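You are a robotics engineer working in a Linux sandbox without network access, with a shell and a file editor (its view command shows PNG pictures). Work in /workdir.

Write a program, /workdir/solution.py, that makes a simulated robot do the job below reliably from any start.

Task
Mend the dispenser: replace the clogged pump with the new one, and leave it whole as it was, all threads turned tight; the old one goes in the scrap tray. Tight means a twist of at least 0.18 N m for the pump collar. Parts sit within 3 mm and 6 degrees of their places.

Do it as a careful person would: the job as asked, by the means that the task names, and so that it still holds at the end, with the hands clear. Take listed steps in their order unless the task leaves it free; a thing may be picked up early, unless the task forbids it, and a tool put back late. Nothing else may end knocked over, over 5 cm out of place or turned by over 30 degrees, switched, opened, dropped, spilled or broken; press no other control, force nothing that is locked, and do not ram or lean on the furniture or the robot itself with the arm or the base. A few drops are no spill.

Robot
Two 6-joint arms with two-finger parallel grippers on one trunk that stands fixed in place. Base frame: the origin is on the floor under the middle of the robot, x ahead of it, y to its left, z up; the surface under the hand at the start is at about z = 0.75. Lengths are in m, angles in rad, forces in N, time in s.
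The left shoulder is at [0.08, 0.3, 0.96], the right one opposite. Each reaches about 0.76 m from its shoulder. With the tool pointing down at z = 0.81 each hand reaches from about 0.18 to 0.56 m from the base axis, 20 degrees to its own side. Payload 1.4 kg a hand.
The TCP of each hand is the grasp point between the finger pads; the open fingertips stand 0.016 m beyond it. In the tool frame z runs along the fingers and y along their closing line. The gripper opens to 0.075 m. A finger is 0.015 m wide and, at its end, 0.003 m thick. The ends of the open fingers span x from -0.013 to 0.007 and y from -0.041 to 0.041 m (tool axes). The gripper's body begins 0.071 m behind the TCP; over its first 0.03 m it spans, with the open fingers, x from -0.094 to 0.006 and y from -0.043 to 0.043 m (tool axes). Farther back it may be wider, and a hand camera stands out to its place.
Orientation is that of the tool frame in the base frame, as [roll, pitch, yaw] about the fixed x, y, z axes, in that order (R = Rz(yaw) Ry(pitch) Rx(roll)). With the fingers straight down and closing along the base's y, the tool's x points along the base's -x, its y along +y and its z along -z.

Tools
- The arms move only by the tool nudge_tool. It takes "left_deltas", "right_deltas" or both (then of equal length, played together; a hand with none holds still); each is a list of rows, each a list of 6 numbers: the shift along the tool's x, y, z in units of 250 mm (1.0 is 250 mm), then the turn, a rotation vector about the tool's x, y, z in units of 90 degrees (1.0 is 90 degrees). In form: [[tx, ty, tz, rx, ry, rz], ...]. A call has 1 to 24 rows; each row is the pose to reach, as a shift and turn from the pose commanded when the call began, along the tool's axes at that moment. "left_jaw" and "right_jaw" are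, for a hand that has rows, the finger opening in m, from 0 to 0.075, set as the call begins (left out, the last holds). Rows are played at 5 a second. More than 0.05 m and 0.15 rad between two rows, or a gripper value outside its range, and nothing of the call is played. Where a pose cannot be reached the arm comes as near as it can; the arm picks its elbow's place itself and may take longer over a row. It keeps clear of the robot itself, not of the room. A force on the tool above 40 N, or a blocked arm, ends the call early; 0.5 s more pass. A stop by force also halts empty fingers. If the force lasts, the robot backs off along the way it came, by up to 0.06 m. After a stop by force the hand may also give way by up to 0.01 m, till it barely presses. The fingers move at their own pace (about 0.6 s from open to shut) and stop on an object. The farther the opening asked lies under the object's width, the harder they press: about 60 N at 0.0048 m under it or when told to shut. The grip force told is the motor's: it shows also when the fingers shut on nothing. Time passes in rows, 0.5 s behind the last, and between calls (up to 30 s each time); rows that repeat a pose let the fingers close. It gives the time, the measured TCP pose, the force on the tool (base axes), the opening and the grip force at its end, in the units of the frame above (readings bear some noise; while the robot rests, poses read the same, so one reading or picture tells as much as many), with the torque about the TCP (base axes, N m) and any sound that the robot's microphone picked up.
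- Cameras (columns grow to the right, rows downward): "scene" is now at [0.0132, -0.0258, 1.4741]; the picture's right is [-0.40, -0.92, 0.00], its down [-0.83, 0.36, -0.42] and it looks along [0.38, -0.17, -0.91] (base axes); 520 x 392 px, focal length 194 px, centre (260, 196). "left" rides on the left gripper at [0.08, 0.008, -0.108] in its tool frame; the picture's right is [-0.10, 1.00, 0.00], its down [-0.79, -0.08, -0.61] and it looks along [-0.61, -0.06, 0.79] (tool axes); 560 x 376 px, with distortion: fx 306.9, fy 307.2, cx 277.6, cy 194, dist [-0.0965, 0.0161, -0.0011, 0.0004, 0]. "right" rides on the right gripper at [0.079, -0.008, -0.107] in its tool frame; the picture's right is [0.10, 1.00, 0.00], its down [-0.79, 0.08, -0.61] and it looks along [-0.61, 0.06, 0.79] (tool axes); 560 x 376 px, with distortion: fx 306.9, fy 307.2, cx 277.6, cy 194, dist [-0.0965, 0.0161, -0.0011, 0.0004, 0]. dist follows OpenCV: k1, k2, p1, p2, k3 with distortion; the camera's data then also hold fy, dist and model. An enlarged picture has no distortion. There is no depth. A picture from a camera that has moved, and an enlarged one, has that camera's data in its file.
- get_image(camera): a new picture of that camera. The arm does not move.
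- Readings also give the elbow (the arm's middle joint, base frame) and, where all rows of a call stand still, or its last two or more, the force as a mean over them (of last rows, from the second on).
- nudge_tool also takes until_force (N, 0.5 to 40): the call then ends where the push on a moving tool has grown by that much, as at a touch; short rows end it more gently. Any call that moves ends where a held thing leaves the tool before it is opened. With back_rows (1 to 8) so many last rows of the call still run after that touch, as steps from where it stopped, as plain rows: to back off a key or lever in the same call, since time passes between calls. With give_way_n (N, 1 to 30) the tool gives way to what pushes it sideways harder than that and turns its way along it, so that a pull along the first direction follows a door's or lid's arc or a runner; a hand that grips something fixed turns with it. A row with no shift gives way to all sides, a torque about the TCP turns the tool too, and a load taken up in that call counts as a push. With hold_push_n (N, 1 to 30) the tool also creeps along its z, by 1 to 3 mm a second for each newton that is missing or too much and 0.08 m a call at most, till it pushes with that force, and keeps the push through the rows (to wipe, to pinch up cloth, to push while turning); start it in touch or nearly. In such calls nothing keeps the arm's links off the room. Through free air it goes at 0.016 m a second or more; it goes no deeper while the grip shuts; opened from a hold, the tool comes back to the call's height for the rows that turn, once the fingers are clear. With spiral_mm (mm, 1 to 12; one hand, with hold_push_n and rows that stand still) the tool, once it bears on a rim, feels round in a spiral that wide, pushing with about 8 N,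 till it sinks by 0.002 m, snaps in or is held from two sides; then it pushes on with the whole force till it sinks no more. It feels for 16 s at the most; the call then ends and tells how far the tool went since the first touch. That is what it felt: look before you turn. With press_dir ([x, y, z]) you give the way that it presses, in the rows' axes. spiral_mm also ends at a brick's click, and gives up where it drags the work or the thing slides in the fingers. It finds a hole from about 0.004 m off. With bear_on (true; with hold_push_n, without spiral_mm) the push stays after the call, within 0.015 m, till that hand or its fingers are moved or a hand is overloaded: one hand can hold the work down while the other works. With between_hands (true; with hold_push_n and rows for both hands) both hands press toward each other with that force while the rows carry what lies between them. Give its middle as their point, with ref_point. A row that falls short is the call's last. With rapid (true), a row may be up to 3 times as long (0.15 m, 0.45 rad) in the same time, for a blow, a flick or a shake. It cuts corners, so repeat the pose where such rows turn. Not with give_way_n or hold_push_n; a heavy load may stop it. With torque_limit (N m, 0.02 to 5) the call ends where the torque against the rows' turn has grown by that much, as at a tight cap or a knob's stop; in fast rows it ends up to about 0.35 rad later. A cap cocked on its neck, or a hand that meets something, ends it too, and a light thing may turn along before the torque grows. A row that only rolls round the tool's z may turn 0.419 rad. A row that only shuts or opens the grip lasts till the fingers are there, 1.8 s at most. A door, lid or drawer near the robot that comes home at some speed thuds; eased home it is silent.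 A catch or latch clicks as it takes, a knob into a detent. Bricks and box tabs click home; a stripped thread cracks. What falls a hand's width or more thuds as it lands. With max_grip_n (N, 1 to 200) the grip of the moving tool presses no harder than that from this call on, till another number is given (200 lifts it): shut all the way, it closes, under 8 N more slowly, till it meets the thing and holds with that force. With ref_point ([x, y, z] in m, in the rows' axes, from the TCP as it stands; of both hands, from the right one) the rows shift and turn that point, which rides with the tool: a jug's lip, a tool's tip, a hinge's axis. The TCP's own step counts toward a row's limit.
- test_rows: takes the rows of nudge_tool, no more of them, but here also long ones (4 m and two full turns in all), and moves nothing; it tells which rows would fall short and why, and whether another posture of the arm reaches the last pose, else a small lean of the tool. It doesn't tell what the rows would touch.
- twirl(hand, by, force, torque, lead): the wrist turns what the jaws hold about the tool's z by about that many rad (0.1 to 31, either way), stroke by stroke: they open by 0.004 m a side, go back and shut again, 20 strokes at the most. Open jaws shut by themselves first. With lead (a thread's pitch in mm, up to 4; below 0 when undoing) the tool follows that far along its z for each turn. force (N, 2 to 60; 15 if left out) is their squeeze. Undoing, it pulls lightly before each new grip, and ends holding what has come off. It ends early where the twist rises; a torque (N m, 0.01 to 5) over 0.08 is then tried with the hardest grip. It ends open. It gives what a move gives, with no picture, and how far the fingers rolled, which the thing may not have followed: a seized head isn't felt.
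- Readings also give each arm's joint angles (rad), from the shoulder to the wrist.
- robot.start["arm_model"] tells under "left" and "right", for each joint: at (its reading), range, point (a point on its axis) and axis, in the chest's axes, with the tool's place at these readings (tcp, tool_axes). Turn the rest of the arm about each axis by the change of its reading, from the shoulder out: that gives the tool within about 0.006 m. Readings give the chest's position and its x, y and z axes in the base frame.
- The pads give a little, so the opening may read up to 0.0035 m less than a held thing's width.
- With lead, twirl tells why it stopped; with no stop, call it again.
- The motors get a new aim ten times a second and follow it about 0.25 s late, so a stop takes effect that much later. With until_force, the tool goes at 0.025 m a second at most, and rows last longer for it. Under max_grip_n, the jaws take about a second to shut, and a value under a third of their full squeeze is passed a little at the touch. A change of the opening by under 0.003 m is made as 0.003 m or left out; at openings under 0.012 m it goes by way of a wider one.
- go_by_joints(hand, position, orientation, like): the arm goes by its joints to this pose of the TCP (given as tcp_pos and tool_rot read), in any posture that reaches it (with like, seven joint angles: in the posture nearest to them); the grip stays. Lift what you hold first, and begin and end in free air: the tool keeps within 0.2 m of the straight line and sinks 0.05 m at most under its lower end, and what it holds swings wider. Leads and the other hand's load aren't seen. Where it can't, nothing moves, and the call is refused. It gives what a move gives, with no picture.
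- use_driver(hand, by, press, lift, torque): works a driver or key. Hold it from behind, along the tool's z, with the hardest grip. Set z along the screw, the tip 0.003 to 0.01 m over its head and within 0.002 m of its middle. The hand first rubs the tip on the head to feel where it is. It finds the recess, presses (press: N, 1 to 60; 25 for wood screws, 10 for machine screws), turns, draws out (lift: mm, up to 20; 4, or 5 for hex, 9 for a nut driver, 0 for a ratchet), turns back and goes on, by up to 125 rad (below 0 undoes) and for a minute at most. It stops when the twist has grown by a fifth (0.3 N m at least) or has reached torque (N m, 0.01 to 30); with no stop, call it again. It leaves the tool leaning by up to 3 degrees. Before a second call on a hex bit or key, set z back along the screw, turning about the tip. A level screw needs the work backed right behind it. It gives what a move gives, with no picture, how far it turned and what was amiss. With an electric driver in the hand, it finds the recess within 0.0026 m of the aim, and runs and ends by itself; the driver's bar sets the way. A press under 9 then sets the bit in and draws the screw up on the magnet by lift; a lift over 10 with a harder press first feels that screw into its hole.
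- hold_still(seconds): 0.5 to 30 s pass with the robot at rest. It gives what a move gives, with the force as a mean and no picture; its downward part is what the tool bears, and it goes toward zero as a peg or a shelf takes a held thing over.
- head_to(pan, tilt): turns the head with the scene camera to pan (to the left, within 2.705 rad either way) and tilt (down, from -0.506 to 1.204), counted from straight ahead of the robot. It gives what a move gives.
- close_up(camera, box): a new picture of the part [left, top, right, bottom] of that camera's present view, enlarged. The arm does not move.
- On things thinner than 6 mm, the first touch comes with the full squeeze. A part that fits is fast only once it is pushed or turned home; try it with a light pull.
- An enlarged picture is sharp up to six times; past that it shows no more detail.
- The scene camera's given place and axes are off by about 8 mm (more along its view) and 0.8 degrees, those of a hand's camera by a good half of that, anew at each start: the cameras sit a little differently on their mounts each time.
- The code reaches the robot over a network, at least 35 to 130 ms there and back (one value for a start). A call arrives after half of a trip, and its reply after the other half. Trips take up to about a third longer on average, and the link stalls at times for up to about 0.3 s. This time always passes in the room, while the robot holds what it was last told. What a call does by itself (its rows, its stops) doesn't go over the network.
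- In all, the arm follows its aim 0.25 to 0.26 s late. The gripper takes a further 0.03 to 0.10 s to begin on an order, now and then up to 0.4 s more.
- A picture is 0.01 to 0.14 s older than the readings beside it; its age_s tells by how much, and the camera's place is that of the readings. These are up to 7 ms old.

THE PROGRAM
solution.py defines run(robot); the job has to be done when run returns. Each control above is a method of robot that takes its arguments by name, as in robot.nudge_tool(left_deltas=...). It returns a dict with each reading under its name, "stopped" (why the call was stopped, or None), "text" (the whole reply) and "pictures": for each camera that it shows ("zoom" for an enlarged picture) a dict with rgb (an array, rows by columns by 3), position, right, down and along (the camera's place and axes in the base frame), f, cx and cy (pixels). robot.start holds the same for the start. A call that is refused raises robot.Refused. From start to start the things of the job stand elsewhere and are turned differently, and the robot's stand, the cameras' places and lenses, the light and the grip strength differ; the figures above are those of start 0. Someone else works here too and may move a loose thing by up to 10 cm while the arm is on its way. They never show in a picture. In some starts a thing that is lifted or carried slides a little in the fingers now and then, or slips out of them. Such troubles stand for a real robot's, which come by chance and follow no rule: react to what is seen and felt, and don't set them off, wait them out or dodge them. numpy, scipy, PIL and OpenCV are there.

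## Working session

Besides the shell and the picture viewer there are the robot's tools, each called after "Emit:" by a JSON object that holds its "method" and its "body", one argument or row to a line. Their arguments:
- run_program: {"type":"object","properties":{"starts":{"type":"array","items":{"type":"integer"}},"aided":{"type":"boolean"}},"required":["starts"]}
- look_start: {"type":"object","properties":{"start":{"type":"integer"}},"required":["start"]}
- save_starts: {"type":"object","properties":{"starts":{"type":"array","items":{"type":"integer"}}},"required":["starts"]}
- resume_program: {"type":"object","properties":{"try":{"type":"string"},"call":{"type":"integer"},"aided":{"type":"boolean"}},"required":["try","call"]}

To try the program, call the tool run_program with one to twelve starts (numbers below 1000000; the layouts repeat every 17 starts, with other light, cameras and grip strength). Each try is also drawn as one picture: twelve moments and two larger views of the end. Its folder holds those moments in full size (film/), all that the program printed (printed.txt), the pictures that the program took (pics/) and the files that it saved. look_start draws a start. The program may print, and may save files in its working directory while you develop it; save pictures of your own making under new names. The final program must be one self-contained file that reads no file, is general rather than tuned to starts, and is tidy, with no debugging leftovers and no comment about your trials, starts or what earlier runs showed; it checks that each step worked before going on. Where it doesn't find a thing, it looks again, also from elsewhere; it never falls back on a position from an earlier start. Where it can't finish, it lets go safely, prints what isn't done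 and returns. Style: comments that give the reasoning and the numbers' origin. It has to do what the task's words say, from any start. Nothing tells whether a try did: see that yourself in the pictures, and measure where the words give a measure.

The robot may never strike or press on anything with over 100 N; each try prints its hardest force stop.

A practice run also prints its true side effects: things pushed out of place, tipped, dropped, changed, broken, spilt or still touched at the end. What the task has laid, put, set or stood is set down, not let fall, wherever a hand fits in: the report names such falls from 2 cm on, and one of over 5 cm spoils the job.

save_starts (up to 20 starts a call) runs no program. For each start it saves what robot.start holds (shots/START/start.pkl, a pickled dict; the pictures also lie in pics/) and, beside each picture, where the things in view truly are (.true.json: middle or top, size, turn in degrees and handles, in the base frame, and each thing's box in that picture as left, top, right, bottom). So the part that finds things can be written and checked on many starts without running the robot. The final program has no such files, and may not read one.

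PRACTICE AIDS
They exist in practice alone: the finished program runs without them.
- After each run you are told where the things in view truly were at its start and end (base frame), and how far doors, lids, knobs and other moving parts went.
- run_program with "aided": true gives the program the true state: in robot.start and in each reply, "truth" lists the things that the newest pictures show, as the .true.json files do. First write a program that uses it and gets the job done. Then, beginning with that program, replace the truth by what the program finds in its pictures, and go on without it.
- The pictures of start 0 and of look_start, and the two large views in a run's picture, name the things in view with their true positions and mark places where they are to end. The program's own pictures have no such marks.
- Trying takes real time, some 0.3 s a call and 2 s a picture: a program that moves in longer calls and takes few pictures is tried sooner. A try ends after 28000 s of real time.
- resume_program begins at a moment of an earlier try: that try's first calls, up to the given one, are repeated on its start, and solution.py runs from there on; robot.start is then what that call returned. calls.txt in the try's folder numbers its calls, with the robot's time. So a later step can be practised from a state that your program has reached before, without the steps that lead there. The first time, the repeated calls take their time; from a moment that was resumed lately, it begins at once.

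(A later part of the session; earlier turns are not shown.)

```bash
cd /workdir; cat src/10_geometry.py src/20_shapes.py | cut -c1-400
```

```text
from collections import Counter, namedtuple
from contextlib import contextmanager, suppress

import cv2
import numpy as np
from scipy.spatial import ConvexHull
from scipy.spatial.transform import Rotation

MM = 0.001
DEG = np.pi / 180
UP = np.array([0.0, 0.0, 1.0])
TABLE_Z = 0.75
HANDS = ("left", "right")


class Trouble(Exception):
    """A step did not work and could not be made to."""


class NoRoom(Trouble):
    """None of the ways to do a step is free."""


# ---------------------------------------------------------------- geometry

def rotation(vector):
    return cv2.Rodrigues(np.asarray(vector, float))[0]


def rotation_vector(R):
    return Rotation.from_matrix(R).as_rotvec()


def frame(R=np.eye(3), p=(0, 0, 0)):
    T = np.eye(4)
    T[:3, :3], T[:3, 3] = R, p
    return T


def tip(angle):
    return frame(rotation([0, angle, 0]))


def shift(x=0.0, y=0.0, z=0.0):
    return frame(p=(x, y, z))


def spin(angle):
    return frame(rotation(angle * UP))


def twist(x):
    """The frame shifted by x[:3] and turned by the rotation vector x[3:]."""
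    return frame(rotation(x[3:6]), x[:3])


def untwist(T):
    return np.r_[T[:3, 3], rotation_vector(T[:3, :3])]


def inv(T):
    return frame(T[:3, :3].T, -T[:3, :3].T @ T[:3, 3])


def apply(T, points):
    return np.asarray(points) @ T[:3, :3].T + T[:3, 3]


def norm(v):
    return np.linalg.norm(v, axis=-1)


def wrap(angle, period=2 * np.pi):
    return (angle + period / 2) % period - period / 2


def square_up(M):
    """The rotation nearest to axes that were told with few digits."""
    u, _, vt = np.linalg.svd(M)
    return u @ vt


def toward(angle):
    return np.array([np.cos(angle), np.sin(angle), 0.0])


def bearing(v):
    return np.arctan2(v[1], v[0])


def yaw_of(T):
    return bearing(T[:3, 0])


def tilt_of(T):
    return np.arccos(np.clip(T[2, 2], -1, 1))


def standing(xy, yaw=0.0, z=TABLE_Z):
    return frame(rotation(yaw * UP), (xy[0], xy[1], z))


def tool(position, heading, lean=0.0, roll=0.0):
    """Fingers down, their tips then swung by `lean` toward `heading`, and by `roll` sideways.

    They close across the heading, and the camera is behind them."""
    return frame(rotation(heading * UP) @ rotation([roll, 0, 0]) @ rotation([0, np.pi - lean, 0]), position)


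def angles_of(T):
    """The heading, lean and roll of a tool frame."""
    heading, roll, pitch = Rotation.from_matrix(T[:3, :3] * [-1, 1, -1]).as_euler("ZXY")
    return heading, -pitch, roll


def back(T, distance):
    """A tool frame drawn back along its fingers."""
    return T @ shift(z=-distance)


class Chain:
    """One arm's six joints, from the model in robot.start."""

    JOINTS = [0, 1, 3, 4, 5, 6]  # the third of the seven that are told is fixed
    STIFFNESS = np.array([75, 75, 75, 10, 10, 10.0])  # N m / rad: the joints' torque over their lag

    def __init__(self, model, chest):
        pick = lambda key: np.array(model[key], float)[self.JOINTS]
        self.zero, self.limits = pick("at"), pick("range")
        self.points = pick("point") + chest
        self.axes = pick("axis") / norm(pick("axis"))[:, None]
        self.tcp = frame(square_up(np.array(model["tool_axes"]).T), np.array(model["tcp"]) + chest)
        self.base = self.points[0]

    def forward(self, q):
        """Tool frame, joint places and the Jacobian about the TCP."""
        T, points, axes = np.eye(4), [], []
        for point, axis, turn in zip(self.points, self.axes, q - self.zero):
            points.append(apply(T, point))
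            axes.append(T[:3, :3] @ axis)
            R = rotation(axis * turn)
            T = T @ frame(R, point - R @ point)
        T, points, axes = T @ self.tcp, np.array(points), np.array(axes)
        return T, points, np.vstack([np.cross(axes, T[:3, 3] - points).T, axes.T])

    def solve(self, goal, q=None):
        """Joint angles for a tool frame, and by how much (m) they miss it."""
        if q is None:  # begin with the shoulder facing the wrist and the wrist at the goal's lean
            swing = bearing(apply(goal, [-0.05, 0, -0.2]) - self.base)
            heading, lean, _ = angles_of(goal)
            turn = wrap(heading - swing)
            q = self.zero + [-swing, 0, 0, -lean * np.cos(turn), 0, turn * np.cos(lean)]
        lever = np.repeat([1, 0.2], 3)  # turns count at about the hand's length
        for _ in range(40):
            T, _, J = self.forward(q)
            miss = lever * np.r_[goal[:3, 3] - T[:3, 3], rotation_vector(goal[:3, :3] @ T[:3, :3].T)]
            J = lever[:, None] * J
            step = np.linalg.solve(J.T @ J + 1e-4 * np.eye(6), J.T @ miss)
            last, q = q, np.clip(q + step * min(1, 0.4 / (np.abs(step).max() + 1e-9)), *self.limits.T)
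            if np.abs(q - last).max() < 5e-4:
                break
        return q, norm(miss)

    def ease(self, q, miss):
        """How far (rad) the joints stay from their ends, and the elbow from all but straight."""
        return min((q - self.limits[:, 0]).min(), (self.limits[:, 1] - q).min(), q[2] - 0.55) - 10 * miss

    def softness(self, goal):
        """How far (m) the tool gives way up or down for each newton."""
        levers = self.forward(self.solve(goal)[0])[2][2]
        return levers @ (levers / self.STIFFNESS)

    def ahead(self, position):
        """The heading that points away from the shoulder: there the wrist's roll is at its middle."""
        return bearing(np.asarray(position)[:2] - self.base[:2])

    def line(self, a, b, pace):
        """Tool frames from a to b, at most `pace` metres apart, turning the way the wrist can."""
        ends = np.array([np.r_[T[:3, 3], angles_of(T)] for T in (a, b)])
        ends[:, 3] = [self.ahead(end) + wrap(end[3] - self.ahead(end)) for end in ends]
        way = ends[1] - ends[0]
        n = int(max(norm(way[:3]) / pace, np.abs(way[3:]).sum() / min(0.14, 8 * pace))) + 1  # rows turn 0.15 at most
        return [tool(step[:3], *step[3:]) for step in np.linspace(*ends, n + 1)[1:]]


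# ------------------------------------------------------------------ shapes
# Every thing is a few convex solids. Sizes are in mm, measured in enlarged
# pictures; z runs up from each thing's own foot.

class Solid:
    """The convex hull of some rings of points.

    colour: what its inside looks like (see likeness); creases: rings that show
    as an edge also within the outline; clear: it hides nothing; weight: how
    far its edges are trusted."""

    def __init__(self, rings, colour=None, creases=(), clear=False, weight=1.0):
        self.points = np.concatenate(rings)
        self.colour, self.clear, self.weight = colour, clear, weight
        ends = np.cumsum([0] + [len(r) for r in rings])
        self.loops = [np.arange(ends[k], ends[k + 1]) for k in creases]
        faces = ConvexHull(self.points).equations
        self.faces = faces[np.unique(faces.round(4), axis=0, return_index=True)[1]]
        self.middle = self.points.mean(0)
        self.radius = norm(self.points - self.middle).max()
        # Points on and just under its skin, a centimetre apart, stand for it as an obstacle.
        low, high = self.points.min(0), self.points.max(0)
        grid = lattice(*[np.linspace(a, b, int((b - a) / 0.01) + 2) for a, b in zip(low, high)]).reshape(-1, 3)
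        self.skin = np.vstack([self.points, grid[np.abs(self.outside(grid) + 3 * MM) < 4 * MM]])

    def outside(self, points):
        """About how far points lie outside of it."""
        return (points @ self.faces[:, :3].T + self.faces[:, 3]).max(1)

    def gap(self, T, points):
        """How near the points come to it when it lies at T, up to 5 cm."""
        near = points[norm(points - apply(T, self.middle)) < self.radius + 0.05]
        return self.outside(apply(inv(T), near)).min(initial=0.05)

    def hides(self, eye, points, margin):
        """Which points it hides from the eye, when shrunk by the margin."""
        rays = points - eye
        near = norm(np.cross(rays, self.middle - eye)) < (self.radius + abs(margin)) * norm(rays)
        slope = rays[near] @ self.faces[:, :3].T
        with np.errstate(divide="ignore", invalid="ignore"):
            t = -(self.faces[:, :3] @ eye + self.faces[:, 3] + margin) / slope
        enter = np.where(slope < 0, t, 0).max(1, initial=0)
        near[near] = enter < np.where(slope > 0, t, 1).min(1, initial=1)
        return near


def lattice(*axes):
    return np.stack(np.meshgrid(*axes, indexing="ij"), -1)


def ring(z, half_x, half_y, radius, n=8):
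    """A level rectangle with rounded corners, or a circle."""
    if radius >= half_x:
        angle = (np.arange(4 * n) + 0.5) * np.pi / 2 / n
    else:
        angle = (np.linspace(0, np.pi / 2, n) + np.arange(4)[:, None] * np.pi / 2).ravel()
    x = np.repeat([1, -1, -1, 1], n) * (half_x - radius) + radius * np.cos(angle)
    y = np.repeat([1, 1, -1, -1], n) * (half_y - radius) + radius * np.sin(angle)
    return np.c_[x, y, np.full(4 * n, z)] * MM


def lathe(*profile, x=0, **looks):
    """A round solid from (z, radius) pairs."""
    return Solid([ring(z, r, r, r, 10) + [x * MM, 0, 0] for z, r in profile], **looks)


def slab(*profile, **looks):
    """A solid from (z, half x, half y, corner radius) sections."""
    return Solid([ring(*section) for section in profile], **looks)


def box(xs, ys, zs, **looks):
    corners = [(xs[0], ys[0]), (xs[1], ys[0]), (xs[1], ys[1]), (xs[0], ys[1])]
    return Solid([np.array([(x, y, z) for x, y in corners]) * MM for z in zs], **looks)


def finger(side):
    """A finger as it shows, in the tool frame at zero opening: (z, inner y, outer y, back x)."""
    sections = ((16, 0, 3.05, -4.8), (-9.9, 0.58, 7.6, -27.5), (-48, 1.73, 23.5, -54), (-63, 2, 25, -80))
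    rings = [np.array([(6, y0, z), (6, y1, z), (x, min(y1, y0 + 3), z), (x, y0, z)]) * [MM, side * MM, MM]
             for z, y0, y1, x in sections]
    return [Solid(rings[k:k + 2], "black") for k in range(3)]


def finger_bulk(side):
    """A finger as it bumps into things: its hollow back counts as filled. (z, outer y, back x)."""
    return Solid([np.array([(6, 0, z), (6, y, z), (x, y, z), (x, 0, z)]) * [MM, side * MM, MM]
                  for z, y, x in ((16, 3, -5), (-50, 25, -90), (-63, 25, -90))])


FINGERS = {side: finger(side) for side in (-1, 1)}
FINGER_BULK = {side: finger_bulk(side) for side in (-1, 1)}
# The rack that the fingers ride on, the body with the wrist, and the camera.
PALM = [box((-94, 6), (-43, 43), (-85, -63)), lathe((-85, 30), (-140, 30), x=-44),
        box((67, 93), (-13, 13), (-121, -90))]
# The wrist's two motors, about the axis that the hand rolls on.
WRIST = [box((-82, 30), (-35, 35), (-200, -130)), box((-45, 35), (-60, 60), (-265, -200))]
ROLL_AXIS = shift(x=-0.044)
# Dip tube, body, flange, boss and stem.
PUMP = [lathe((0, 2.4), (62, 2.4)), lathe((62, 3.5), (70, 8.5), (100, 8.5)),
        lathe((100, 13.5), (103.2, 13.5), creases=[1]), lathe((103.2, 7), (113.4, 7), (115, 5.9)),
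        lathe((115, 4.3), (134.4, 4.3), (136, 3.2))]
NOZZLE = Solid([ring(z, 3.6 - bevel, 5.85 - bevel, 1, 3) - [0, 13.85 * MM, 0]
                for z, bevel in ((13.9, 1), (14.9, 0), (19.2, 0), (20.2, 1))], creases=[2])
SHAPES = {
    # Body, the ring that takes the cover, the neck and its mouth.
    "bottle": [slab((0, 27, 27, 8), (2, 29, 29, 10), (92.5, 29, 29, 10), (95, 27.7, 27.7, 13), colour="teal"),
               lathe((95, 23.8), (101.6, 23.8), (102.5, 22.8), weight=0.5),
               lathe((102, 14), (121, 14), weight=0.5), lathe((120.9, 10), (121.1, 10), weight=0.5)],
    "cover": [lathe((0, 27), (78, 27), clear=True, creases=[1], weight=0.6)],
    "head": [lathe((-0.4, 11.1), (20.4, 11.1), (22, 9.7), creases=[2]), NOZZLE],
    "collar": [lathe((0, 19), (19.5, 19), (21, 18.2), creases=[2], weight=0.6),
               *(lathe((z - 0.1, r), (z + 0.1, r), weight=0.6, clear=True) for z, r in ((21, 8), (0, 14.6)))],  # its holes
    "old pump": PUMP,
    "new pump": PUMP,
    "spares": [slab((0, 51.4, 51.4, 8), (16, 55, 55, 9), colour="green"),
               box((-21.8, 21.8), (-21.8, 21.8), (3, 86), creases=[1], weight=0.4)],  # the block with the new pump
    "scrap": [slab((0, 91.7, 56.7, 8), (17, 95, 60, 10), (18, 94.5, 59.5, 10), colour="red", creases=[1],
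                   clear=True)],
}
# Height (m) of each part's foot over the bottle's foot in the whole dispenser, and of the spare over its tray's.
SEAT = {"old pump": 0.021, "new pump": 0.021, "collar": 0.107, "head": 0.143, "cover": 0.095}
SPARE_SEAT = 0.008
SCRAP_FLOOR = 0.004
PUMP_LYING = 83.6 * DEG  # from upright, when it lies on its flange and the end of its tube
PUMP_ON_RIM = 100 * DEG  # with its tube over a tray's rim
HEAD_ROLL = 23 * DEG  # on its side, the head rolls till its nozzle touches the table


def hand_bulk(T, opening):
    """(solid, frame) pairs of a hand."""
    return [(FINGER_BULK[side], T @ shift(y=side * opening / 2)) for side in (-1, 1)] + [(s, T) for s in PALM]


def wrist_bulk(T, q):
    return [(solid, T @ ROLL_AXIS @ spin(-q[-1])) for solid in WRIST]


def skin(bulk):
    return np.vstack([np.zeros((0, 3))] + [apply(T, solid.skin) for solid, T in bulk])


def bulk_at(name, T):
    return [(solid, T) for solid in SHAPES[name]]


def waist(name):
    """The frame on a thing's axis, half way up."""
    return shift(z=max(solid.points[:, 2].max() for solid in SHAPES[name]) / 2)


def resting(name, T):
    """The frame T raised or lowered so that the thing touches the table."""
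    return shift(z=TABLE_Z - skin(bulk_at(name, T))[:, 2].min()) @ T


def tumbled(T):
    return tilt_of(T) > 45 * DEG


def rest_tilts(name):
    """The tilts in which a thing can rest on the table, the handiest first."""
    return [PUMP_LYING] if "pump" in name else [0.0] if name == "bottle" else [0.0, np.pi / 2, np.pi]


def lying_in_scrap(x, y, turn):
    """The frame, in the tray's, of a pump that lies with its middle over (x, y); that is 9 mm off the floor."""
    return shift(x, y, SCRAP_FLOOR + 0.009) @ spin(turn) @ tip(PUMP_LYING) @ inv(waist("old pump"))


def attitudes(name):
    """The ways in which a part can come to rest after a fall, each as a turned frame."""
    for tilt in rest_tilts(name) + [PUMP_ON_RIM] * ("pump" in name):
        lying = 0 < tilt < np.pi
        rolls = (HEAD_ROLL, np.pi - HEAD_ROLL) if lying and name == "head" else (0,)
        for heading in range(0, 360, 15 if "pump" in name else 30) if lying or name == "head" else (0,):
            yield from (spin(heading * DEG) @ tip(tilt) @ spin(roll) for roll in rolls)
```

```bash
cd /workdir; cat src/30_vision.py | cut -c1-400
```

```text
# ------------------------------------------------------------------ vision
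# Things are found by laying their outlines on the edges in a picture.

def soft(x):
    return 1 / (1 + np.exp(-np.clip(x, -30, 30)))


def likeness(colour, rgb):
    """0 to 1. Ratios of channels are used as they hold in light and in shadow."""
    r, g, b = np.moveaxis(rgb + 4.0, -1, 0)
    rg, gb = np.log(r / g), np.log(g / b)
    if colour == "teal":  # in its own shadow it is lit by the table, and takes on some of that colour
        dark = soft((45 - r) / 6)
        return (soft((0.24 + 0.07 * dark - np.abs(gb - rg - 0.48 - 0.07 * dark)) / 0.04)
                * soft((0.62 + 0.3 * dark - gb) / 0.06) * soft((0.24 - rg) / 0.04))
    if colour == "green":
        return soft((-rg - 0.15) / 0.06) * soft((gb - 0.4) / 0.06)
    if colour == "red":
        return soft((rg - 0.55) / 0.08) * soft((0.55 - gb) / 0.08)
    if colour == "wood":
        return soft((rg - 0.1) / 0.04) * soft((0.8 - rg) / 0.05) * soft((gb - 0.65) / 0.08)
    return soft((85 - r) / 10) * soft((0.6 - gb) / 0.1)  # black


class View:
    """A picture without distortion, and the camera frame that was told with it."""

    def __init__(self, picture):
        rgb = np.ascontiguousarray(picture["rgb"])
        self.f = picture["f"]
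        self.centre = np.array([picture["cx"], picture["cy"]]) - 0.5  # told from the pixel's corner
        self.size = np.array(rgb.shape[1::-1])
        if "dist" in picture:
            matrix = lambda fy: np.array([[self.f, 0, self.centre[0]], [0, fy, self.centre[1]], [0, 0, 1]])
            maps = cv2.initUndistortRectifyMap(matrix(picture["fy"]), np.array(picture["dist"], float), None,
                                               matrix(self.f), rgb.shape[1::-1], cv2.CV_32FC1)
            rgb = cv2.remap(rgb, *maps, cv2.INTER_CUBIC, borderMode=cv2.BORDER_REPLICATE)
        self.rgb = rgb
        self.smooth = cv2.GaussianBlur(rgb.astype(np.float32), (0, 0), 0.7)
        self.told = frame(square_up(np.c_[picture["right"], picture["down"], picture["along"]]), picture["position"])
        self.half = cv2.GaussianBlur(cv2.resize(rgb, None, fx=0.5, fy=0.5, interpolation=cv2.INTER_AREA)
                                     .astype(np.float32), (0, 0), 0.6)
        self.slopes = [cv2.Sobel(self.half, -1, *d) / 8 / (self.half.mean(2, keepdims=True) + 25)
                       for d in ((1, 0), (0, 1))]
        self.maps = {}

    def pixels(self, points):
        return self.centre + self.f * points[..., :2] / np.maximum(points[..., 2:], 1e-3)

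    def holds(self, pixels, margin=2):
        return ((pixels >= margin) & (pixels < self.size - 1 - margin)).all(-1)

    def colours(self, pixels):
        pixels = pixels.astype(np.float32)
        return cv2.remap(self.smooth, pixels[..., 0], pixels[..., 1], cv2.INTER_LINEAR,
                         borderMode=cv2.BORDER_REPLICATE)

    def edge_map(self, colour, way):
        """At half size: how well an edge with its outward normal at way * 22.5 degrees suits each pixel."""
        way = way if colour else way % 8
        if (colour, way) not in self.maps:
            (gx, gy), (c, s, _) = self.slopes, toward(way * np.pi / 8)
            edge = np.maximum(norm(c * gx + s * gy) - 1.2 * norm(c * gy - s * gx), 0)
            edge = edge / (edge + 0.05)
            if colour:
                if colour not in self.maps:
                    self.maps[colour] = likeness(colour, self.half).astype(np.float32)
                beside = lambda k: cv2.warpAffine(self.maps[colour], np.float32([[1, 0, -k * c], [0, 1, -k * s]]),
                                                  edge.shape[::-1], borderMode=cv2.BORDER_REPLICATE)
                edge = 1.5 * edge * (0.15 + 0.85 * beside(-1.5)) * (1 - 0.7 * beside(1.5))
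            edge = cv2.GaussianBlur(cv2.dilate(edge.astype(np.float32), np.ones((2, 2), np.uint8)), (0, 0), 0.7)
            self.maps[colour, way] = edge - 0.6 * cv2.blur(edge, (13, 13))  # clutter counts for less
        return self.maps[colour, way]


def outline(view, solid, T, gap):
    """Points of a solid's outline and creases, `gap` pixels apart: (points, normals, is crease)."""
    corners = apply(T, solid.points)
    found = [(np.zeros((0, 3)), np.zeros((0, 2)), np.zeros(0, bool))]
    if corners[:, 2].min() > 0.01:
        pixels = view.pixels(corners)
        hull = cv2.convexHull(pixels.astype(np.float32), returnPoints=False)[:, 0]
        for loop in [hull] + solid.loops:
            i, j = loop, np.roll(loop, -1)
            side = pixels[j] - pixels[i]
            length = norm(side) * (loop is hull or ~(np.isin(i, hull) & np.isin(j, hull)))
            run = np.r_[0, np.cumsum(length)]
            at = np.arange(gap / 2, run[-1], max(gap, run[-1] / 400))
            k = np.searchsorted(run, at, side="right") - 1
            t = (at - run[k]) / length[k]
            t = (t * corners[i[k], 2] / (t * corners[i[k], 2] + (1 - t) * corners[j[k], 2]))[:, None]
            normals = side[k, ::-1] * [1, -1] / length[k, None]
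            normals *= np.sign((normals * (pixels[i[k]] - pixels[loop].mean(0))).sum(1))[:, None]
            found.append((solid.points[i[k]] * (1 - t) + solid.points[j[k]] * t, normals,
                          np.full(len(k), loop is not hull)))
    return [np.concatenate(column) for column in zip(*found)]


class Marks:
    """The outline points that can be seen of all things, with the frames (camera axes) as given.

    bodies: {name: solids}; screens: (solid, frame) pairs that only hide."""

    def __init__(self, view, bodies, frames, screens, gap=5, border=2):
        self.view, rows = view, []
        for name, solids in bodies.items():
            for solid in solids:
                points, normals, crease = outline(view, solid, frames[name], gap)
                seen = view.holds(view.pixels(apply(frames[name], points)), border)
                rows += [(name, solid, *row) for row in zip(points[seen], normals[seen], crease[seen])]
        column = lambda k, *shape: np.array([row[k] for row in rows]).reshape(len(rows), *shape)
        self.owner, self.solid, self.crease = column(0), column(1), column(4).astype(bool)
        self.points, self.normals = column(2, 3), column(3, 2)
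        placed, seen = self.placed(frames), np.ones(len(rows), bool)
        hiders = [(solid, frames[name]) for name in bodies for solid in bodies[name] if not solid.clear]
        # An outline must not hide itself, and the hands' shapes are known only to 2 mm.
        for k, (solid, T) in enumerate(hiders + screens):
            margin = -2 * MM if k >= len(hiders) else 0.3 * MM
            seen[seen] = ~solid.hides(inv(T)[:3, 3], apply(inv(T), placed[seen]), margin)
        for key in ("owner", "solid", "crease", "points", "normals"):
            setattr(self, key, getattr(self, key)[seen])
        self.weight = np.array([solid.weight for solid in self.solid])
        self.colour = np.array([None if c else s.colour for s, c in zip(self.solid, self.crease)], object)

    def placed(self, frames):
        placed = np.zeros_like(self.points)
        for name in np.unique(self.owner):
            placed[self.owner == name] = apply(frames[name], self.points[self.owner == name])
        return placed

    def pixels(self, frames):
        return self.view.pixels(self.placed(frames))

    def edges(self, frames, reach):
        """The likeliest edge along each normal: its pixel, and its strength from 0 to 1."""
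        start, normals = self.pixels(frames), self.normals[:, None]
        steps = np.arange(-reach - 4.0, reach + 5)
        line = start[:, None] + steps[:, None] * normals
        rgb = np.mean([self.view.colours(line + k * normals[..., ::-1] * [-1, 1]) for k in (-1.5, 0, 1.5)], 0)
        slope = norm(rgb[:, 4:-2] - rgb[:, 2:-4])
        score = slope / (slope + 0.1 * (rgb[:, 3:-3].mean(2) + 25))
        for colour in set(self.colour) - {None}:
            like = likeness(colour, rgb[self.colour == colour])
            suits = (0.05 + 0.95 * like[:, :-6]) * (1 - 0.6 * like[:, 6:])
            # Colour tells which edge is meant. Close by it counts for less, as a glossy rim turns grey.
            score[self.colour == colour] *= np.maximum(suits, 0.5 if reach <= 3 else 0)
        peak = np.pad((slope[:, 1:-1] >= slope[:, :-2]) & (slope[:, 1:-1] > slope[:, 2:]), ((0, 0), (1, 1)))
        score, steps = score * peak * self.view.holds(line[:, 3:-3]), steps[3:-3]
        k = np.clip((score * np.exp(-0.5 * (steps / reach) ** 2)).argmax(1), 1, len(steps) - 2)
        before, at, after = (slope[np.arange(len(k)), k + d] for d in (-1, 0, 1))
        offset = steps[k] + np.clip(0.5 * (before - after) / np.minimum(before - 2 * at + after, -1e-6), -1, 1)
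        return start + offset[:, None] * self.normals, score[np.arange(len(k)), k]


def slopes(function, x):
    """A function's value and its Jacobian."""
    value = function(x)
    return value, np.stack([(function(x + 1e-4 * e) - value) / 1e-4 for e in np.eye(len(x))], -1)


class Fit:
    """Lays bodies on a picture's edges.

    scene(z) gives the bodies' frames and the screens, in camera axes; z is
    scaled so that what was known before the picture is 0 +- 1."""

    def __init__(self, view, bodies, scene, z, reaches=(6, 4, 3, 2)):
        self.view, self.z, self.covariance, self.score = view, z, np.eye(len(z)), -np.inf
        self.found, self.share, self.gain = 0.0, dict.fromkeys(bodies, 0.0), dict.fromkeys(bodies, 0.0)
        for reach in reaches:
            frames, screens = scene(z)
            marks = Marks(view, bodies, frames, screens)
            if len(marks.points) < 8:
                return
            edges, strength = marks.edges(frames, reach)
            miss, J = slopes(lambda z: ((marks.pixels(scene(z)[0]) - edges) * marks.normals).sum(1), z)
            step = np.zeros(len(z))
            # Ever tighter robust weights let stray edges drop out. Neighbouring
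            # points err together, so each counts as good to about two pixels.
            for width in np.maximum(reach / np.array([1, 2, 3, 3, 3]), 0.7):
                weight = strength ** 2 * marks.weight / (1 + ((miss + J @ step) / width) ** 2) ** 2 / (1 + width) ** 2
                information = J.T @ (J * weight[:, None]) + np.eye(len(z))
                step = -np.linalg.solve(information, J.T @ (weight * miss) + z)
            z = z + step
        good = (np.abs(miss + J @ step) < 1.3) & (strength > 0.25)
        self.z, self.covariance, self.marks, self.good = z, np.linalg.inv(information), marks, good
        gains = (good * strength - 0.2) * marks.weight  # chance gives about 0.2 a point
        self.score = gains.sum() - 0.5 * z @ z
        self.found = np.average(good, weights=marks.weight)  # the share of the outlines that lies on edges
        for name in np.unique(marks.owner):
            mine = marks.owner == name
            self.share[name], self.gain[name] = np.average(good[mine], weights=marks.weight[mine]), gains[mine].sum()


def guesses(view, bodies, scene, z, keep=3):
    """Starts for a Fit: the outlines slid, scaled and turned as far as z's doubt allows."""
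    frames, screens = scene(z)
    marks = Marks(view, bodies, frames, screens, gap=6, border=-30)
    if len(marks.points) < 8:
        return []
    start, J = slopes(lambda z: marks.pixels(scene(z)[0]), z)
    middle = start.mean(0)
    arms = start - middle
    reach = int(np.clip(1.6 * norm(J.mean(0)).max(), 2, 90))  # 3.2 sigma, in half-size pixels
    size = np.sqrt((arms ** 2).sum(1).mean())
    ranges = []
    for field in (arms, arms[:, ::-1] * [-1, 1]):  # growing, turning; steps move the outline by 3 pixels
        sigma = norm(np.einsum("ni,nik->k", field, J)) / (arms ** 2).sum()
        n = min(int(2.5 * sigma * size / 3 + 0.5), 3)
        ranges.append(np.arange(-n, n + 1) * max(3 / size, 2.5 * sigma / 3.5))
    pad, padded, maps = 3 * reach + 40, {}, []
    for colour, normal in zip(marks.colour, marks.normals):
        key = colour, int(round(bearing(normal) / (np.pi / 8))) % 16
        if key not in padded:
            padded[key] = np.pad(view.edge_map(*key), pad)
        maps.append(padded[key])
    peaks = []
    for grow in ranges[0]:
        for turn in ranges[1]:
            moved = start + grow * arms + turn * arms[:, ::-1] * [-1, 1]
            votes = np.zeros((2 * reach + 1, 2 * reach + 1), np.float32)
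            for edge, weight, (i, j) in zip(maps, marks.weight, np.round(moved / 2 + 0.25).astype(int) + pad):
                patch = edge[max(j - reach, 0):j + reach + 1, max(i - reach, 0):i + reach + 1]
                if patch.shape == votes.shape:
                    votes += weight * patch
            for _ in range(2):
                j, i = np.unravel_index(votes.argmax(), votes.shape)
                peaks.append((votes[j, i], moved + 2 * np.array([i - reach, j - reach])))
                votes[max(j - 3, 0):j + 4, max(i - 3, 0):i + 4] = -np.inf
    goals, starts = [], []
    for _, goal in sorted(peaks, key=lambda peak: -peak[0]):
        if len(goals) < keep and all(norm(goal - other).mean() > 6 for other in goals):
            goals.append(goal)
            guess, weight = z, 2 / len(goal)
            for _ in range(2):
                miss, J = slopes(lambda z: (marks.pixels(scene(z)[0]) - goal).ravel(), guess)
                guess = guess - np.linalg.solve(weight * J.T @ J + np.eye(len(z)), weight * J.T @ miss + guess)
            starts.append(guess)
    return starts


def best_fit(view, bodies, scene, n):
    zero = np.zeros(n)
    fits = [Fit(view, bodies, scene, z) for z in [zero] + guesses(view, bodies, scene, zero)]
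    return max(fits, key=lambda fit: fit.score)


def nozzle_turn(view, T):
    """How far a head at T (camera axes) is to be turned to have its nozzle where the picture has it, or None.

    From some sides the nozzle is black on black, but its top always has the very shade of the head's top."""
    colours = lambda points: view.colours(view.pixels(apply(T, points * MM)))
    own = np.median(colours(lattice([-5, 0, 5], [-5, 0, 5], [22])[:, :, 0]), (0, 1))
    turns = np.arange(-180, 180, 2) * DEG

    def alike(xs, ys):
        points = lattice(xs, ys, [20]).reshape(-1, 3)
        ratios = np.log((colours(np.array([apply(spin(turn), points) for turn in turns])) + 8) / (own + 8))
        shade = ratios.mean(2)
        return np.exp(-(shade / 0.25) ** 2 - (norm(ratios - shade[..., None]) / 0.1) ** 2).mean(1)

    across, along = np.arange(-2, 3), np.arange(-18, -12)
    votes = alike(across, along) * (1 - (2 * alike([-4.5, 4.5], along) + alike(across, [-22])) / 3)
    top, off = votes.max(), wrap(turns - turns[votes.argmax()])
    if top < max(0.35, 2 * votes[np.abs(off) > 30 * DEG].max()):
        return None
    return turns[votes.argmax()] + np.average(off, weights=np.maximum(votes - top / 2, 0))


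def likely_places(view, eye, name):
    """Where on the table a thing of one colour may stand: that colour within its outline, bare wood round it.

    The wood tells the dispenser from its drawings on the leaflet."""
    solid = SHAPES[name][0]
    corners = solid.points[4::8]
    inside = solid.middle + np.vstack([k * (corners - solid.middle) for k in (0.4, 0.8)])
    foot = corners[:4] + np.sign(corners[:4]) * [0.015, 0.015, 0]
    around = np.vstack([foot + t * (np.roll(foot, 1, 0) - foot) for t in (0, 0.25, 0.5, 0.75)])
    places = lattice(np.arange(0.2, 0.72, 0.007), np.arange(-0.65, 0.65, 0.007), [TABLE_Z]).reshape(-1, 3)
    looks = {colour: likeness(colour, view.smooth).astype(np.float32) for colour in (solid.colour, "wood")}

    def share(colour, points):
        pixels = view.pixels(apply(inv(eye), places[:, None] + points)).astype(np.float32)
        return cv2.remap(looks[colour], pixels[..., 0], pixels[..., 1], cv2.INTER_LINEAR).mean(1)

    yaws = np.arange(0, 180, 15) * DEG
    scores = np.array([share(solid.colour, apply(spin(yaw), inside)) * share("wood", apply(spin(yaw), around))
                       for yaw in yaws])
    least = max(0.1, scores.max() / 2)
    for _ in range(3):
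        k, best = np.unravel_index(scores.argmax(), scores.shape)
        if scores[k, best] > least:
            yield standing(places[best], yaws[k])
        scores[:, norm(places - places[best]) < 0.05] = 0
```

```bash
cd /workdir; cat src/40_world.py src/50_space.py | cut -c1-400
```

```text
# ------------------------------------------------------------------- world

def doubt(xy, z, tilt, yaw):
    """Standard deviations of a frame, from mm and degrees."""
    return np.array([xy * MM, xy * MM, z * MM, tilt * DEG, tilt * DEG, yaw * DEG])


class World:
    """A Kalman filter over where the hands, cameras and things truly are.

    The hands lie up to 20 mm and 7 degrees from their readings. That error is
    kept as joint offsets, sag under the arm's weight, an offset of the tool and
    a small rest that holds only near the present posture. Each thing hangs on
    a parent (the room, a hand or another thing). Every picture improves all."""

    ARM_DOUBT = np.r_[np.array([0.8, 2.5, 2.5, 3, 1.5, 2.2]) * DEG, np.array([0.15, 0.15, 0.5, 1]) * DEG,
                      doubt(2.5, 5, 0.7, 0.7)]
    REST_DOUBT = doubt(1.5, 1.5, 0.45, 0.45)
    SEATED = doubt(0.1, 0.1, 0.1, 0.5)

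    def __init__(self, start):
        chest = np.array(start["chest position"])
        self.chains = {h: Chain(start["arm_model"][h], chest) for h in HANDS}
        self.x, self.P, self.slots = np.zeros(0), np.zeros((0, 0)), {}
        self.things, self.mounts, self.readings, self.read, self.q, self.levers = {}, {}, start, {}, {}, {}
        self.reset("scene", np.r_[8 * MM, 8 * MM, 15 * MM, [0.8 * DEG] * 3])  # as the task gives it
        self.scene_told = np.eye(4)
        for hand in HANDS:
            self.reset(hand, self.ARM_DOUBT)
            self.reset(hand + " rest", self.REST_DOUBT)
        self.note(start)
        for name, y in (("scrap", -0.2), ("spares", 0.2), ("bottle", 0)):  # to be looked for ahead of the robot
            self.lose(name, shift(0.45, y))
        for name in ("old pump", "collar", "head", "cover"):
            self.put(name, "bottle", shift(z=SEAT[name]), self.SEATED)
        self.put("new pump", "spares", shift(z=SPARE_SEAT), doubt(1, 0.5, 1, 1))
        self.told_mounts = {h: inv(self.read[h]) @ View(start["pictures"][h]).told for h in HANDS}
        for hand in HANDS:
            self.fit_mount(hand, View(start["pictures"][hand]))

    def reset(self, slot, sigma):
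        if slot not in self.slots:
            self.slots[slot] = len(self.x) + np.arange(len(sigma))
            self.x, self.P = np.pad(self.x, (0, len(sigma))), np.pad(self.P, (0, len(sigma)))
        k = self.slots[slot]
        self.x[k], self.P[k], self.P[:, k] = 0, 0, 0
        self.P[k, k] = sigma ** 2

    def loosen(self, slot, sigma, axes=np.eye(4)):
        """Adds doubt; for a thing, `axes` (in its own frame) are those that it may have moved along and about."""
        R, k = axes[:3, :3], self.slots[slot]
        spread = np.block([[R, np.cross(axes[:3, 3], R.T).T], [0 * R, R]]) * sigma
        self.P[np.ix_(k, k)] += spread @ spread.T

    @contextmanager
    def supposing(self):
        """Whatever is put or taken in within this block is forgotten after it."""
        known = dict(self.things), self.x.copy(), self.P.copy()
        try:
            yield
        finally:
            self.things, self.x, self.P = known

    def note(self, reply):
        """Takes in new readings. The rest of a hand's error fades as its joints move on."""
        if "left_tcp_pos" not in reply:
            return
        self.readings = reply
        for hand in HANDS:
            q = np.array(reply[hand + "_joint angles"])[Chain.JOINTS]
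            travel = norm(q - self.q.get(hand, q))
            if travel > 0.004:  # more than the readings' noise
                keep, k = np.exp(-travel / 1.5 - 0.02), self.slots[hand + " rest"]
                self.x[k] *= keep
                self.P[k] *= keep
                self.P[:, k] *= keep
                self.loosen(hand + " rest", self.REST_DOUBT * np.sqrt(1 - keep ** 2))
            self.q[hand], self.levers[hand] = q, self.lever(hand, q)
            roll, pitch, yaw = reply[hand + "_tool_rot"]
            R = rotation([0, 0, yaw]) @ rotation([0, pitch, 0]) @ rotation([roll, 0, 0])
            self.read[hand] = frame(R, reply[hand + "_tcp_pos"])

    def lever(self, hand, q):
        """How the arm's error terms shift and turn the tool (base axes) in a posture."""
        T, points, J = self.chains[hand].forward(q)
        # Rough link masses (kg), their middles and the joint that carries each.
        links = ((1.4, points[1:3].mean(0), 1), (1.0, points[2:4].mean(0), 2), (0.7, points[4], 3),
                 (0.8, apply(T, [-0.035, 0, -0.1]), 5))
        load = [sum(9.8 * mass * np.cross(middle - points[j], -UP) @ J[3:, j] for mass, middle, k in links if k >= j)
                for j in range(1, 5)]
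        return np.hstack([J, J[:, 1:5] * load, np.kron(np.eye(2), T[:3, :3])])

    def width(self, hand):
        return self.readings[hand + "_width"]

    def pose(self, name, x=None):
        """The true frame of a hand or a thing."""
        x = self.x if x is None else x
        if name is None:
            return np.eye(4)
        if name in HANDS:
            error = self.levers[name] @ x[self.slots[name]] + x[self.slots[name + " rest"]]
            T = self.read[name]
            return frame(rotation(error[3:]) @ T[:3, :3], T[:3, 3] + error[:3])
        parent, T = self.things[name]
        return self.pose(parent, x) @ T @ twist(x[self.slots[name]])

    def place(self, name):
        return self.pose(name)[:3, 3]

    def height_doubt(self, name):
        J = slopes(lambda x: self.pose(name, x)[2, 3], self.x)[1]
        return np.sqrt(J @ self.P @ J)

    def between(self, parent, name):
        return inv(self.pose(parent)) @ self.pose(name)

    def camera(self, name, x=None):
        x = self.x if x is None else x
        if name == "scene":
            return self.scene_told @ twist(x[self.slots["scene"]])
        return self.pose(name, x) @ self.mounts[name]

    def note_view(self, camera, view):
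        """Takes in the camera frame that came with a picture; it has more digits than the readings."""
        if camera == "scene":
            self.scene_told = view.told
        else:
            self.read[camera] = view.told @ inv(self.told_mounts[camera])
        return view

    def as_read(self, hand, goal):
        """What the readings will say when the hand truly is at the goal."""
        q, _ = self.chains[hand].solve(goal, self.q[hand])
        for _ in range(2):
            keep = np.exp(-norm(q - self.q[hand]) / 1.5)
            error = self.lever(hand, q) @ self.x[self.slots[hand]] + keep * self.x[self.slots[hand + " rest"]]
            read = frame(rotation(-error[3:]) @ goal[:3, :3], goal[:3, 3] - error[:3])
            q, _ = self.chains[hand].solve(read, q)
        return read

    def put(self, name, parent, T, sigma):
        """Hangs a thing on a parent, at T in the parent's frame. sigma is along and about the parent's axes."""
        self.things[name] = parent, T
        self.reset(name, np.zeros(6))
        self.loosen(name, sigma, waist(name) @ frame(T[:3, :3].T))

    def lose(self, name, T):
        """Keeps a thing out of sight and out of the way till it is found: under the floor where it last was."""
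        self.put(name, None, standing(T[:3, 3], yaw_of(T), -1), doubt(0, 0, 0, 0))

    def rehang(self, name, parent, S=np.eye(4)):
        """Hangs a thing on another parent, where it is; or moved by S in its own frame."""
        k = self.slots[name]
        T, A = self.between(parent, name) @ S, np.eye(len(self.x))
        A[k] = slopes(lambda x: untwist(inv(self.pose(parent, x) @ T) @ self.pose(name, x) @ S), self.x)[1]
        self.things[name], self.x[k], self.P = (parent, T), 0, A @ self.P @ A.T

    def observe(self, function, sigma):
        """Takes in that function(state) is zero, give or take sigma."""
        miss, J = slopes(function, self.x)
        gain = self.P @ J.T @ np.linalg.inv(J @ self.P @ J.T + np.diag(np.square(sigma)))
        self.x, self.P = self.x - gain @ miss, self.P - gain @ J @ self.P

    def rests(self, name, T):
        """Takes in that a thing rests on the table, as high and as tilted as the frame T."""
        self.rehang(name, None)
        self.loosen(name, doubt(1, 3, 2, 1), frame(T[:3, :3].T))
        self.observe(lambda x: (self.pose(name, x) - T)[2], [0.1 * DEG] * 3 + [0.2 * MM])

    def gripped(self, hand, name):
        """Takes in that the jaws have shut on a thing: its axis then lies midway between them."""
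        self.rehang(name, hand)
        self.loosen(name, np.r_[0.5 * MM, 3 * MM, 0.5 * MM, 2 * DEG, DEG, 2 * DEG], self.between(name, hand))
        self.loosen(hand + " rest", doubt(0.7, 0.5, 0.2, 0.2))

        def skew(x):
            T = inv(self.pose(hand, x)) @ self.pose(name, x)
            axis, foot = T[:3, 2], T[:3, 3]
            square = np.sin(4 * np.arctan2(T[1, 0], T[1, 1])) / 4 if name == "bottle" else 0  # its sides are flat
            return np.r_[(foot - axis * (axis @ foot))[1], axis[1], square]

        self.observe(skew, [0.5 * MM, DEG, DEG])

    def shake(self, name, far):
        """Adds the doubt that a thing has moved by about `far` metres in the way that it is free to."""
        parent, turn = self.parent(name), far / 0.04
        if parent in HANDS:  # it can slide and swing between the pads
            sigma = np.r_[far, 0.05 * far, far, 0.05 * turn, turn, 0.2 * turn]
            self.loosen(name, sigma, self.between(name, parent))
        elif parent is None:
            self.loosen(name, np.r_[far, far, 0, 0, 0, turn / 2], waist(name) @ frame(self.pose(name)[:3, :3].T))

    def parent(self, name):
        return self.things[name][0] if name in self.things else "lost"

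    def root(self, name):
        """The thing that carries it on the table or in a hand; maybe itself."""
        return self.root(self.parent(name)) if self.parent(name) in self.things else name

    def held(self, hand):
        return next((name for name in self.things if self.parent(name) == hand), None)

    def bulk(self, name):
        """(solid, frame) pairs of a hand or a thing."""
        if name in HANDS:
            return hand_bulk(self.pose(name), self.width(name)) + wrist_bulk(self.pose(name), self.q[name])
        return bulk_at(name, self.pose(name))

    def skin(self, *names):
        return skin([pair for name in names for pair in self.bulk(name)])

    def family(self, name):
        """A thing and all that sits on it."""
        return [name] + [n for child in self.things if self.parent(child) == name for n in self.family(child)]

    def finger_frames(self, hand, T):
        return {side: T @ shift(y=side * self.width(hand) / 2) for side in FINGERS}

    def fit_mount(self, hand, view):
        """Finds where a hand's camera sits from the fingers that it sees."""
        mount = self.told_mounts[hand]
        sigma = doubt(5, 6, 0.45, 0.45)  # as the task gives it

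        def scene(z):
            T = inv(mount @ twist(sigma * z))
            return self.finger_frames(hand, T), [(PALM[0], T)]

        self.mounts[hand] = mount @ twist(sigma * best_fit(view, FINGERS, scene, 6).z)

    def match(self, camera, view, names):
        """Fits the named things to a picture; everything else only hides them.

        Returns the fit, and how its z changes the state."""
        others = [n for n in self.things if n not in names]
        eye = inv(self.camera(camera))
        fixed = [(solid, eye @ self.pose(n)) for n in others for solid in SHAPES[n] if not solid.clear]
        for hand in HANDS:
            T = eye @ self.pose(hand)
            fixed += [(solid, T) for solid in (PALM[:1] if hand == camera else PALM)]
            fixed += [(solid, F) for side, F in self.finger_frames(hand, T).items() for solid in FINGERS[side]]

        def frames(x):
            eye = inv(self.camera(camera, x))
            return {name: eye @ self.pose(name, x) for name in names}

        # Only those few directions of the state matter that move the things in this picture.
        values, vectors = np.linalg.eigh(self.P)
        root = vectors * np.sqrt(np.maximum(values, 0))
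        now = frames(self.x)
        moves = lambda x: np.concatenate([untwist(inv(now[n]) @ T) * np.repeat([1, 0.05], 3)
                                          for n, T in frames(x).items()])
        _, sizes, ways = np.linalg.svd(slopes(moves, self.x)[1] @ root, full_matrices=False)
        basis = root @ ways[sizes > min(0.03 * MM, sizes[0] / 2)].T
        scene = lambda z: (frames(self.x + basis @ z), fixed)
        return best_fit(view, {n: SHAPES[n] for n in names}, scene, basis.shape[1]), basis

    def accept(self, fit, basis):
        self.x = self.x + basis @ fit.z
        self.P = self.P - basis @ (np.eye(len(fit.z)) - fit.covariance) @ basis.T


# ------------------------------------------------------------------- space

ROOMY = 0.025  # m: more room than this round a hand is no better


def best(options, room, least=-np.inf, complaint=None):
    """Of (cost, option) pairs, the option whose room less its cost is greatest, if it has the least room needed."""
    top, choice = -np.inf, None
    for cost, option in sorted(options, key=lambda pair: pair[0]):
        if ROOMY - cost <= top:
            break
        has = room(option)
        if has >= least and has - cost > top:
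            top, choice = has - cost, option
    if choice is None:
        raise NoRoom(complaint)
    return choice


class Space:
    """Where a hand can go: its reach, the table, and what stands on it."""

    CELL = 0.005
    CELLS = lattice(np.arange(0, 0.85, CELL), np.arange(-0.7, 0.7, CELL), [TABLE_Z])[:, :, 0]
    SPECK = np.ones((4, 4), np.uint8)  # knots and stains are under 2 cm across
    CLUTTER_TOP = TABLE_Z + 0.28  # things that are not known count as tall as the leaflet
    # The plate that carries the arms and the arms' feet, as far out as the robot refuses rows there, and 1 cm
    # more for what the hand is off its readings.
    ROBOT = [(box((-200, 175), (-410, 410), (600, 855)), np.eye(4))] + [
        (lathe((855, 90), (1000, 90), x=60), shift(y=y)) for y in (-0.3, 0.3)]

    def __init__(self, world):
        self.world = world
        self.to_edge = self.to_clutter = np.ones(self.CELLS.shape[:2])
        self.bumps = []  # places where a thing would not go down to the table

    def hidden(self, camera, bulk, margin=0.0):
        """The cells of the table that lie behind these solids for a camera."""
        eye, cells = self.world.camera(camera)[:3, 3], self.CELLS.reshape(-1, 3)
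        masks = [solid.hides(apply(inv(T), eye), apply(inv(T), cells), -margin) for solid, T in bulk]
        return np.any(masks, 0).reshape(self.CELLS.shape[:2])

    def glance(self, camera, view, skip=None):
        """Cell by cell: the colour in a picture, whether that is on the table, and whether a known thing hides it."""
        world = self.world
        pixels = view.pixels(apply(inv(world.camera(camera)), self.CELLS))
        rgb = view.colours(pixels)
        wood = np.uint8(view.holds(pixels) & (likeness("wood", rgb) > 0.5))
        _, labels, stats, _ = cv2.connectedComponentsWithStats(cv2.morphologyEx(wood, cv2.MORPH_OPEN, self.SPECK))
        if len(stats) < 2:
            raise Trouble("the table is not in sight")
        top = np.uint8(labels == 1 + stats[1:, cv2.CC_STAT_AREA].argmax())
        table = cv2.fillConvexPoly(np.zeros_like(top), cv2.convexHull(cv2.findNonZero(top)), 1)
        # Of its own hand a camera sees only the fingers and their rack.
        bulk = [pair for name in [*world.things, *HANDS] if name != skip
                for pair in world.bulk(name)[:3 if name == camera else None]]
        return rgb, table, self.hidden(camera, bulk, 0.01)

    def bare(self, camera, view, name):
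        """Cell by cell: how yellow a picture is, and whether it would show bare wood but for the named part."""
        rgb, table, known = self.glance(camera, view, name)
        yellow = np.log((rgb[..., 1] + 4) / (rgb[..., 2] + 4))
        return yellow, (table > 0) & ~known & (self.to_edge > 0) & (self.to_clutter > 0.015)

    def cover_reversed(self, camera, view):
        """Whether the cover's closed end is where its foot was taken to be; None if the picture can't tell.

        Through the closed end the wood looks greyer than through the open one."""
        (yellow, bare), T = self.bare(camera, view, "cover"), self.world.pose("cover")
        ends = np.array([self.hidden(camera, [(lathe((z, 24), (z + 1, 24)), T)]) for z in (0, 77)])
        foot, top = (yellow[cells] for cells in bare & ends & ~ends[::-1])
        return np.median(foot) < np.median(top) if min(len(foot), len(top)) > 15 else None

    def chart(self, view):
        """Maps the table from the scene camera: what is neither wood nor a known thing is clutter."""
        rgb, table, known = self.glance("scene", view)
        clutter = cv2.morphologyEx(table * (likeness("wood", rgb) < 0.5) * ~known, cv2.MORPH_OPEN, self.SPECK)
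        # Where it is on both sides of a known thing, it goes on behind that.
        clutter |= known * cv2.morphologyEx(clutter, cv2.MORPH_CLOSE, np.ones((1, 31), np.uint8))
        distance = lambda mask: self.CELL * cv2.distanceTransform(mask, cv2.DIST_L2, 5)
        self.to_edge, self.to_clutter = distance(table), distance(1 - clutter) - distance(clutter)

    def patches(self, camera, view, name, turned):
        """Where a lost part may be: for each new patch on the table, the frames in which it would look like that.

        turned: the attitudes that it may have."""
        yellow, free = self.bare(camera, view, name)
        wood = np.median(yellow[free]) if free.any() else 0
        odd = free & (yellow < 0.75 * wood)  # even the clear cover is a third less yellow
        count, labels = cv2.connectedComponents(cv2.morphologyEx(np.uint8(odd), cv2.MORPH_OPEN, self.SPECK[:2, :2]))
        eye, thickest = self.world.camera(camera)[:3, 3], SHAPES[name][1 if "pump" in name else 0].middle
        last, found = self.world.pose(name), []
        for patch in (labels == k for k in range(1, count) if (labels == k).sum() > 6):
            centre, tries = self.CELLS[patch].mean(0), []
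            for T in turned:
                T = resting(name, spin(yaw_of(last)) @ T)
                middle = apply(T, thickest)
                T = shift(*centre + (eye - centre) * (middle - centre)[2] / (eye - centre)[2] - middle) @ T
                outline = free & self.hidden(camera, bulk_at(name, T))
                tries.append(((outline & patch).sum() / (outline | patch).sum(), T))
            top = max(overlap for overlap, _ in tries)
            near = 1 / (1 + (norm((centre - last[:3, 3])[:2]) / 0.3) ** 2)  # it is moved 0.1 m, or rolls a little farther
            found.append((top * near, [T for overlap, T in tries if overlap > 0.6 * top]))
        found.sort(key=lambda entry: -entry[0])
        return [frames for top, frames in found[:3] if top > max(0.2, 0.6 * found[0][0])]

    def read_map(self, chart, points):
        index = np.round((np.asarray(points)[..., :2] - self.CELLS[0, 0, :2]) / self.CELL).astype(int)
        return chart[tuple(np.moveaxis(np.clip(index, 0, np.array(chart.shape) - 1), -1, 0))]

    def gap(self, points, obstacles):
        clutter = self.read_map(self.to_clutter, points[points[:, 2] < self.CLUTTER_TOP])
        return min([clutter.min(initial=0.05)] + [solid.gap(T, points) for solid, T in obstacles])

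    def obstacles(self, skip):
        names = [name for name in [*self.world.things, *HANDS] if name not in skip]
        return self.ROBOT + [pair for name in names for pair in self.world.bulk(name)]

    def footing(self, name, T, obstacles):
        """The room round a thing that is to be set down at T, less 15 mm for what its neighbours may be off."""
        points = skin(bulk_at(name, T))
        return min(self.gap(points, obstacles) - 0.015, self.read_map(self.to_edge, points).min() - 0.01,
                   *(norm((T[:3, 3] - bump)[:2]) - 0.03 for bump in self.bumps))

    def rooms(self, hand, frames, opening, skip=()):
        """The room (m) that a hand has in each frame, with what it holds; less near the end of its reach.

        skip: names that don't count as obstacles."""
        world, chain = self.world, self.world.chains[hand]
        load = world.family(hand)
        obstacles = self.obstacles([*load, *skip])
        own = skin(hand_bulk(np.eye(4), opening))
        points = np.vstack([own, apply(inv(world.pose(hand)), world.skin(*load[1:]))])
        for T in frames:
            q, miss = chain.solve(T)
            room = 0.12 * (chain.ease(q, miss) - 0.08)  # the true joints are up to 0.08 rad from the read ones
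            if room > -0.03:
                placed = apply(T, points)
                room = min(room, self.gap(placed, obstacles), 10 * (placed[:len(own), 2].min() - TABLE_Z),
                           self.gap(skin(wrist_bulk(T, q)), obstacles[len(self.ROBOT):]))
            yield room

    def room(self, hand, frames, opening, skip=()):
        """The least of those, as far as it matters."""
        least = ROOMY
        for room in self.rooms(hand, frames, opening, skip):
            least = min(least, room)
            if least < -0.01:
                break
        return least

    def sight(self, hand, T, skip):
        """The room round the line from a hand's camera to its fingers, as far as things block the view."""
        line = apply(T, np.linspace(0.2, 1, 9)[:, None] * self.world.mounts[hand][:3, 3])
        # It can see through the cover, but poorly.
        return min(max(solid.gap(F, line), 0 if solid.clear else -1) for solid, F in self.obstacles([*skip, *HANDS]))

    def route(self, hand, goal, opening, skip=()):
        """Frames to pass through to the goal: straight if that is free, else higher or nearer the shoulder."""
        start, chain = self.world.pose(hand), self.world.chains[hand]
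        ends = np.array(list(self.rooms(hand, [start, goal], opening, skip)))
        raised = lambda T, z: shift(z=z - T[2, 3]) @ T

        def drawn_in(T, z):
            heading, lean, _ = angles_of(T)
            ahead = chain.ahead(T[:3, 3])
            position = chain.base * [1, 1, 0] + (0.33 + 0.15 * max(np.sin(lean), 0)) * toward(ahead) + z * UP
            return tool(position, ahead + wrap(heading - ahead) / 2, np.clip(lean, 20 * DEG, 70 * DEG))

        top = max(start[2, 3], goal[2, 3])
        routes = [(0, [goal])]
        for k, z in enumerate((top, top + 0.04, top + 0.09, top + 0.16)):
            cost = (k + 1) * 0.002
            routes += [(cost, [raised(start, z), raised(goal, z), goal]), (cost, [raised(start, z), goal]),
                       (cost, [raised(goal, z), goal])]
            if self.world.held(hand) != "bottle":
                routes += [(cost + 0.003, [drawn_in(start, z), goal]), (cost + 0.003, [drawn_in(goal, z), goal]),
                           (cost + 0.005, [drawn_in(start, z), drawn_in(goal, z), goal])]

        def worth(stops):
            frames = [T for a, b in zip([start] + stops, stops) for T in chain.line(a, b, 0.025)]
            least = ROOMY
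            for T, room in zip(frames, self.rooms(hand, frames, opening, skip)):
                if room < min(*ends, 0.004) - 0.004:
                    return -np.inf
                # Near a tight end no way is roomy, so there it is judged against that end.
                hoped = min(ROOMY, *(ends + 0.25 * norm((np.array([start, goal]) - T)[:, :3, 3])))
                least = min(least, ROOMY + room - hoped)
            return least

        return best(routes, worth, complaint=f"the {hand} hand has no free way")
```

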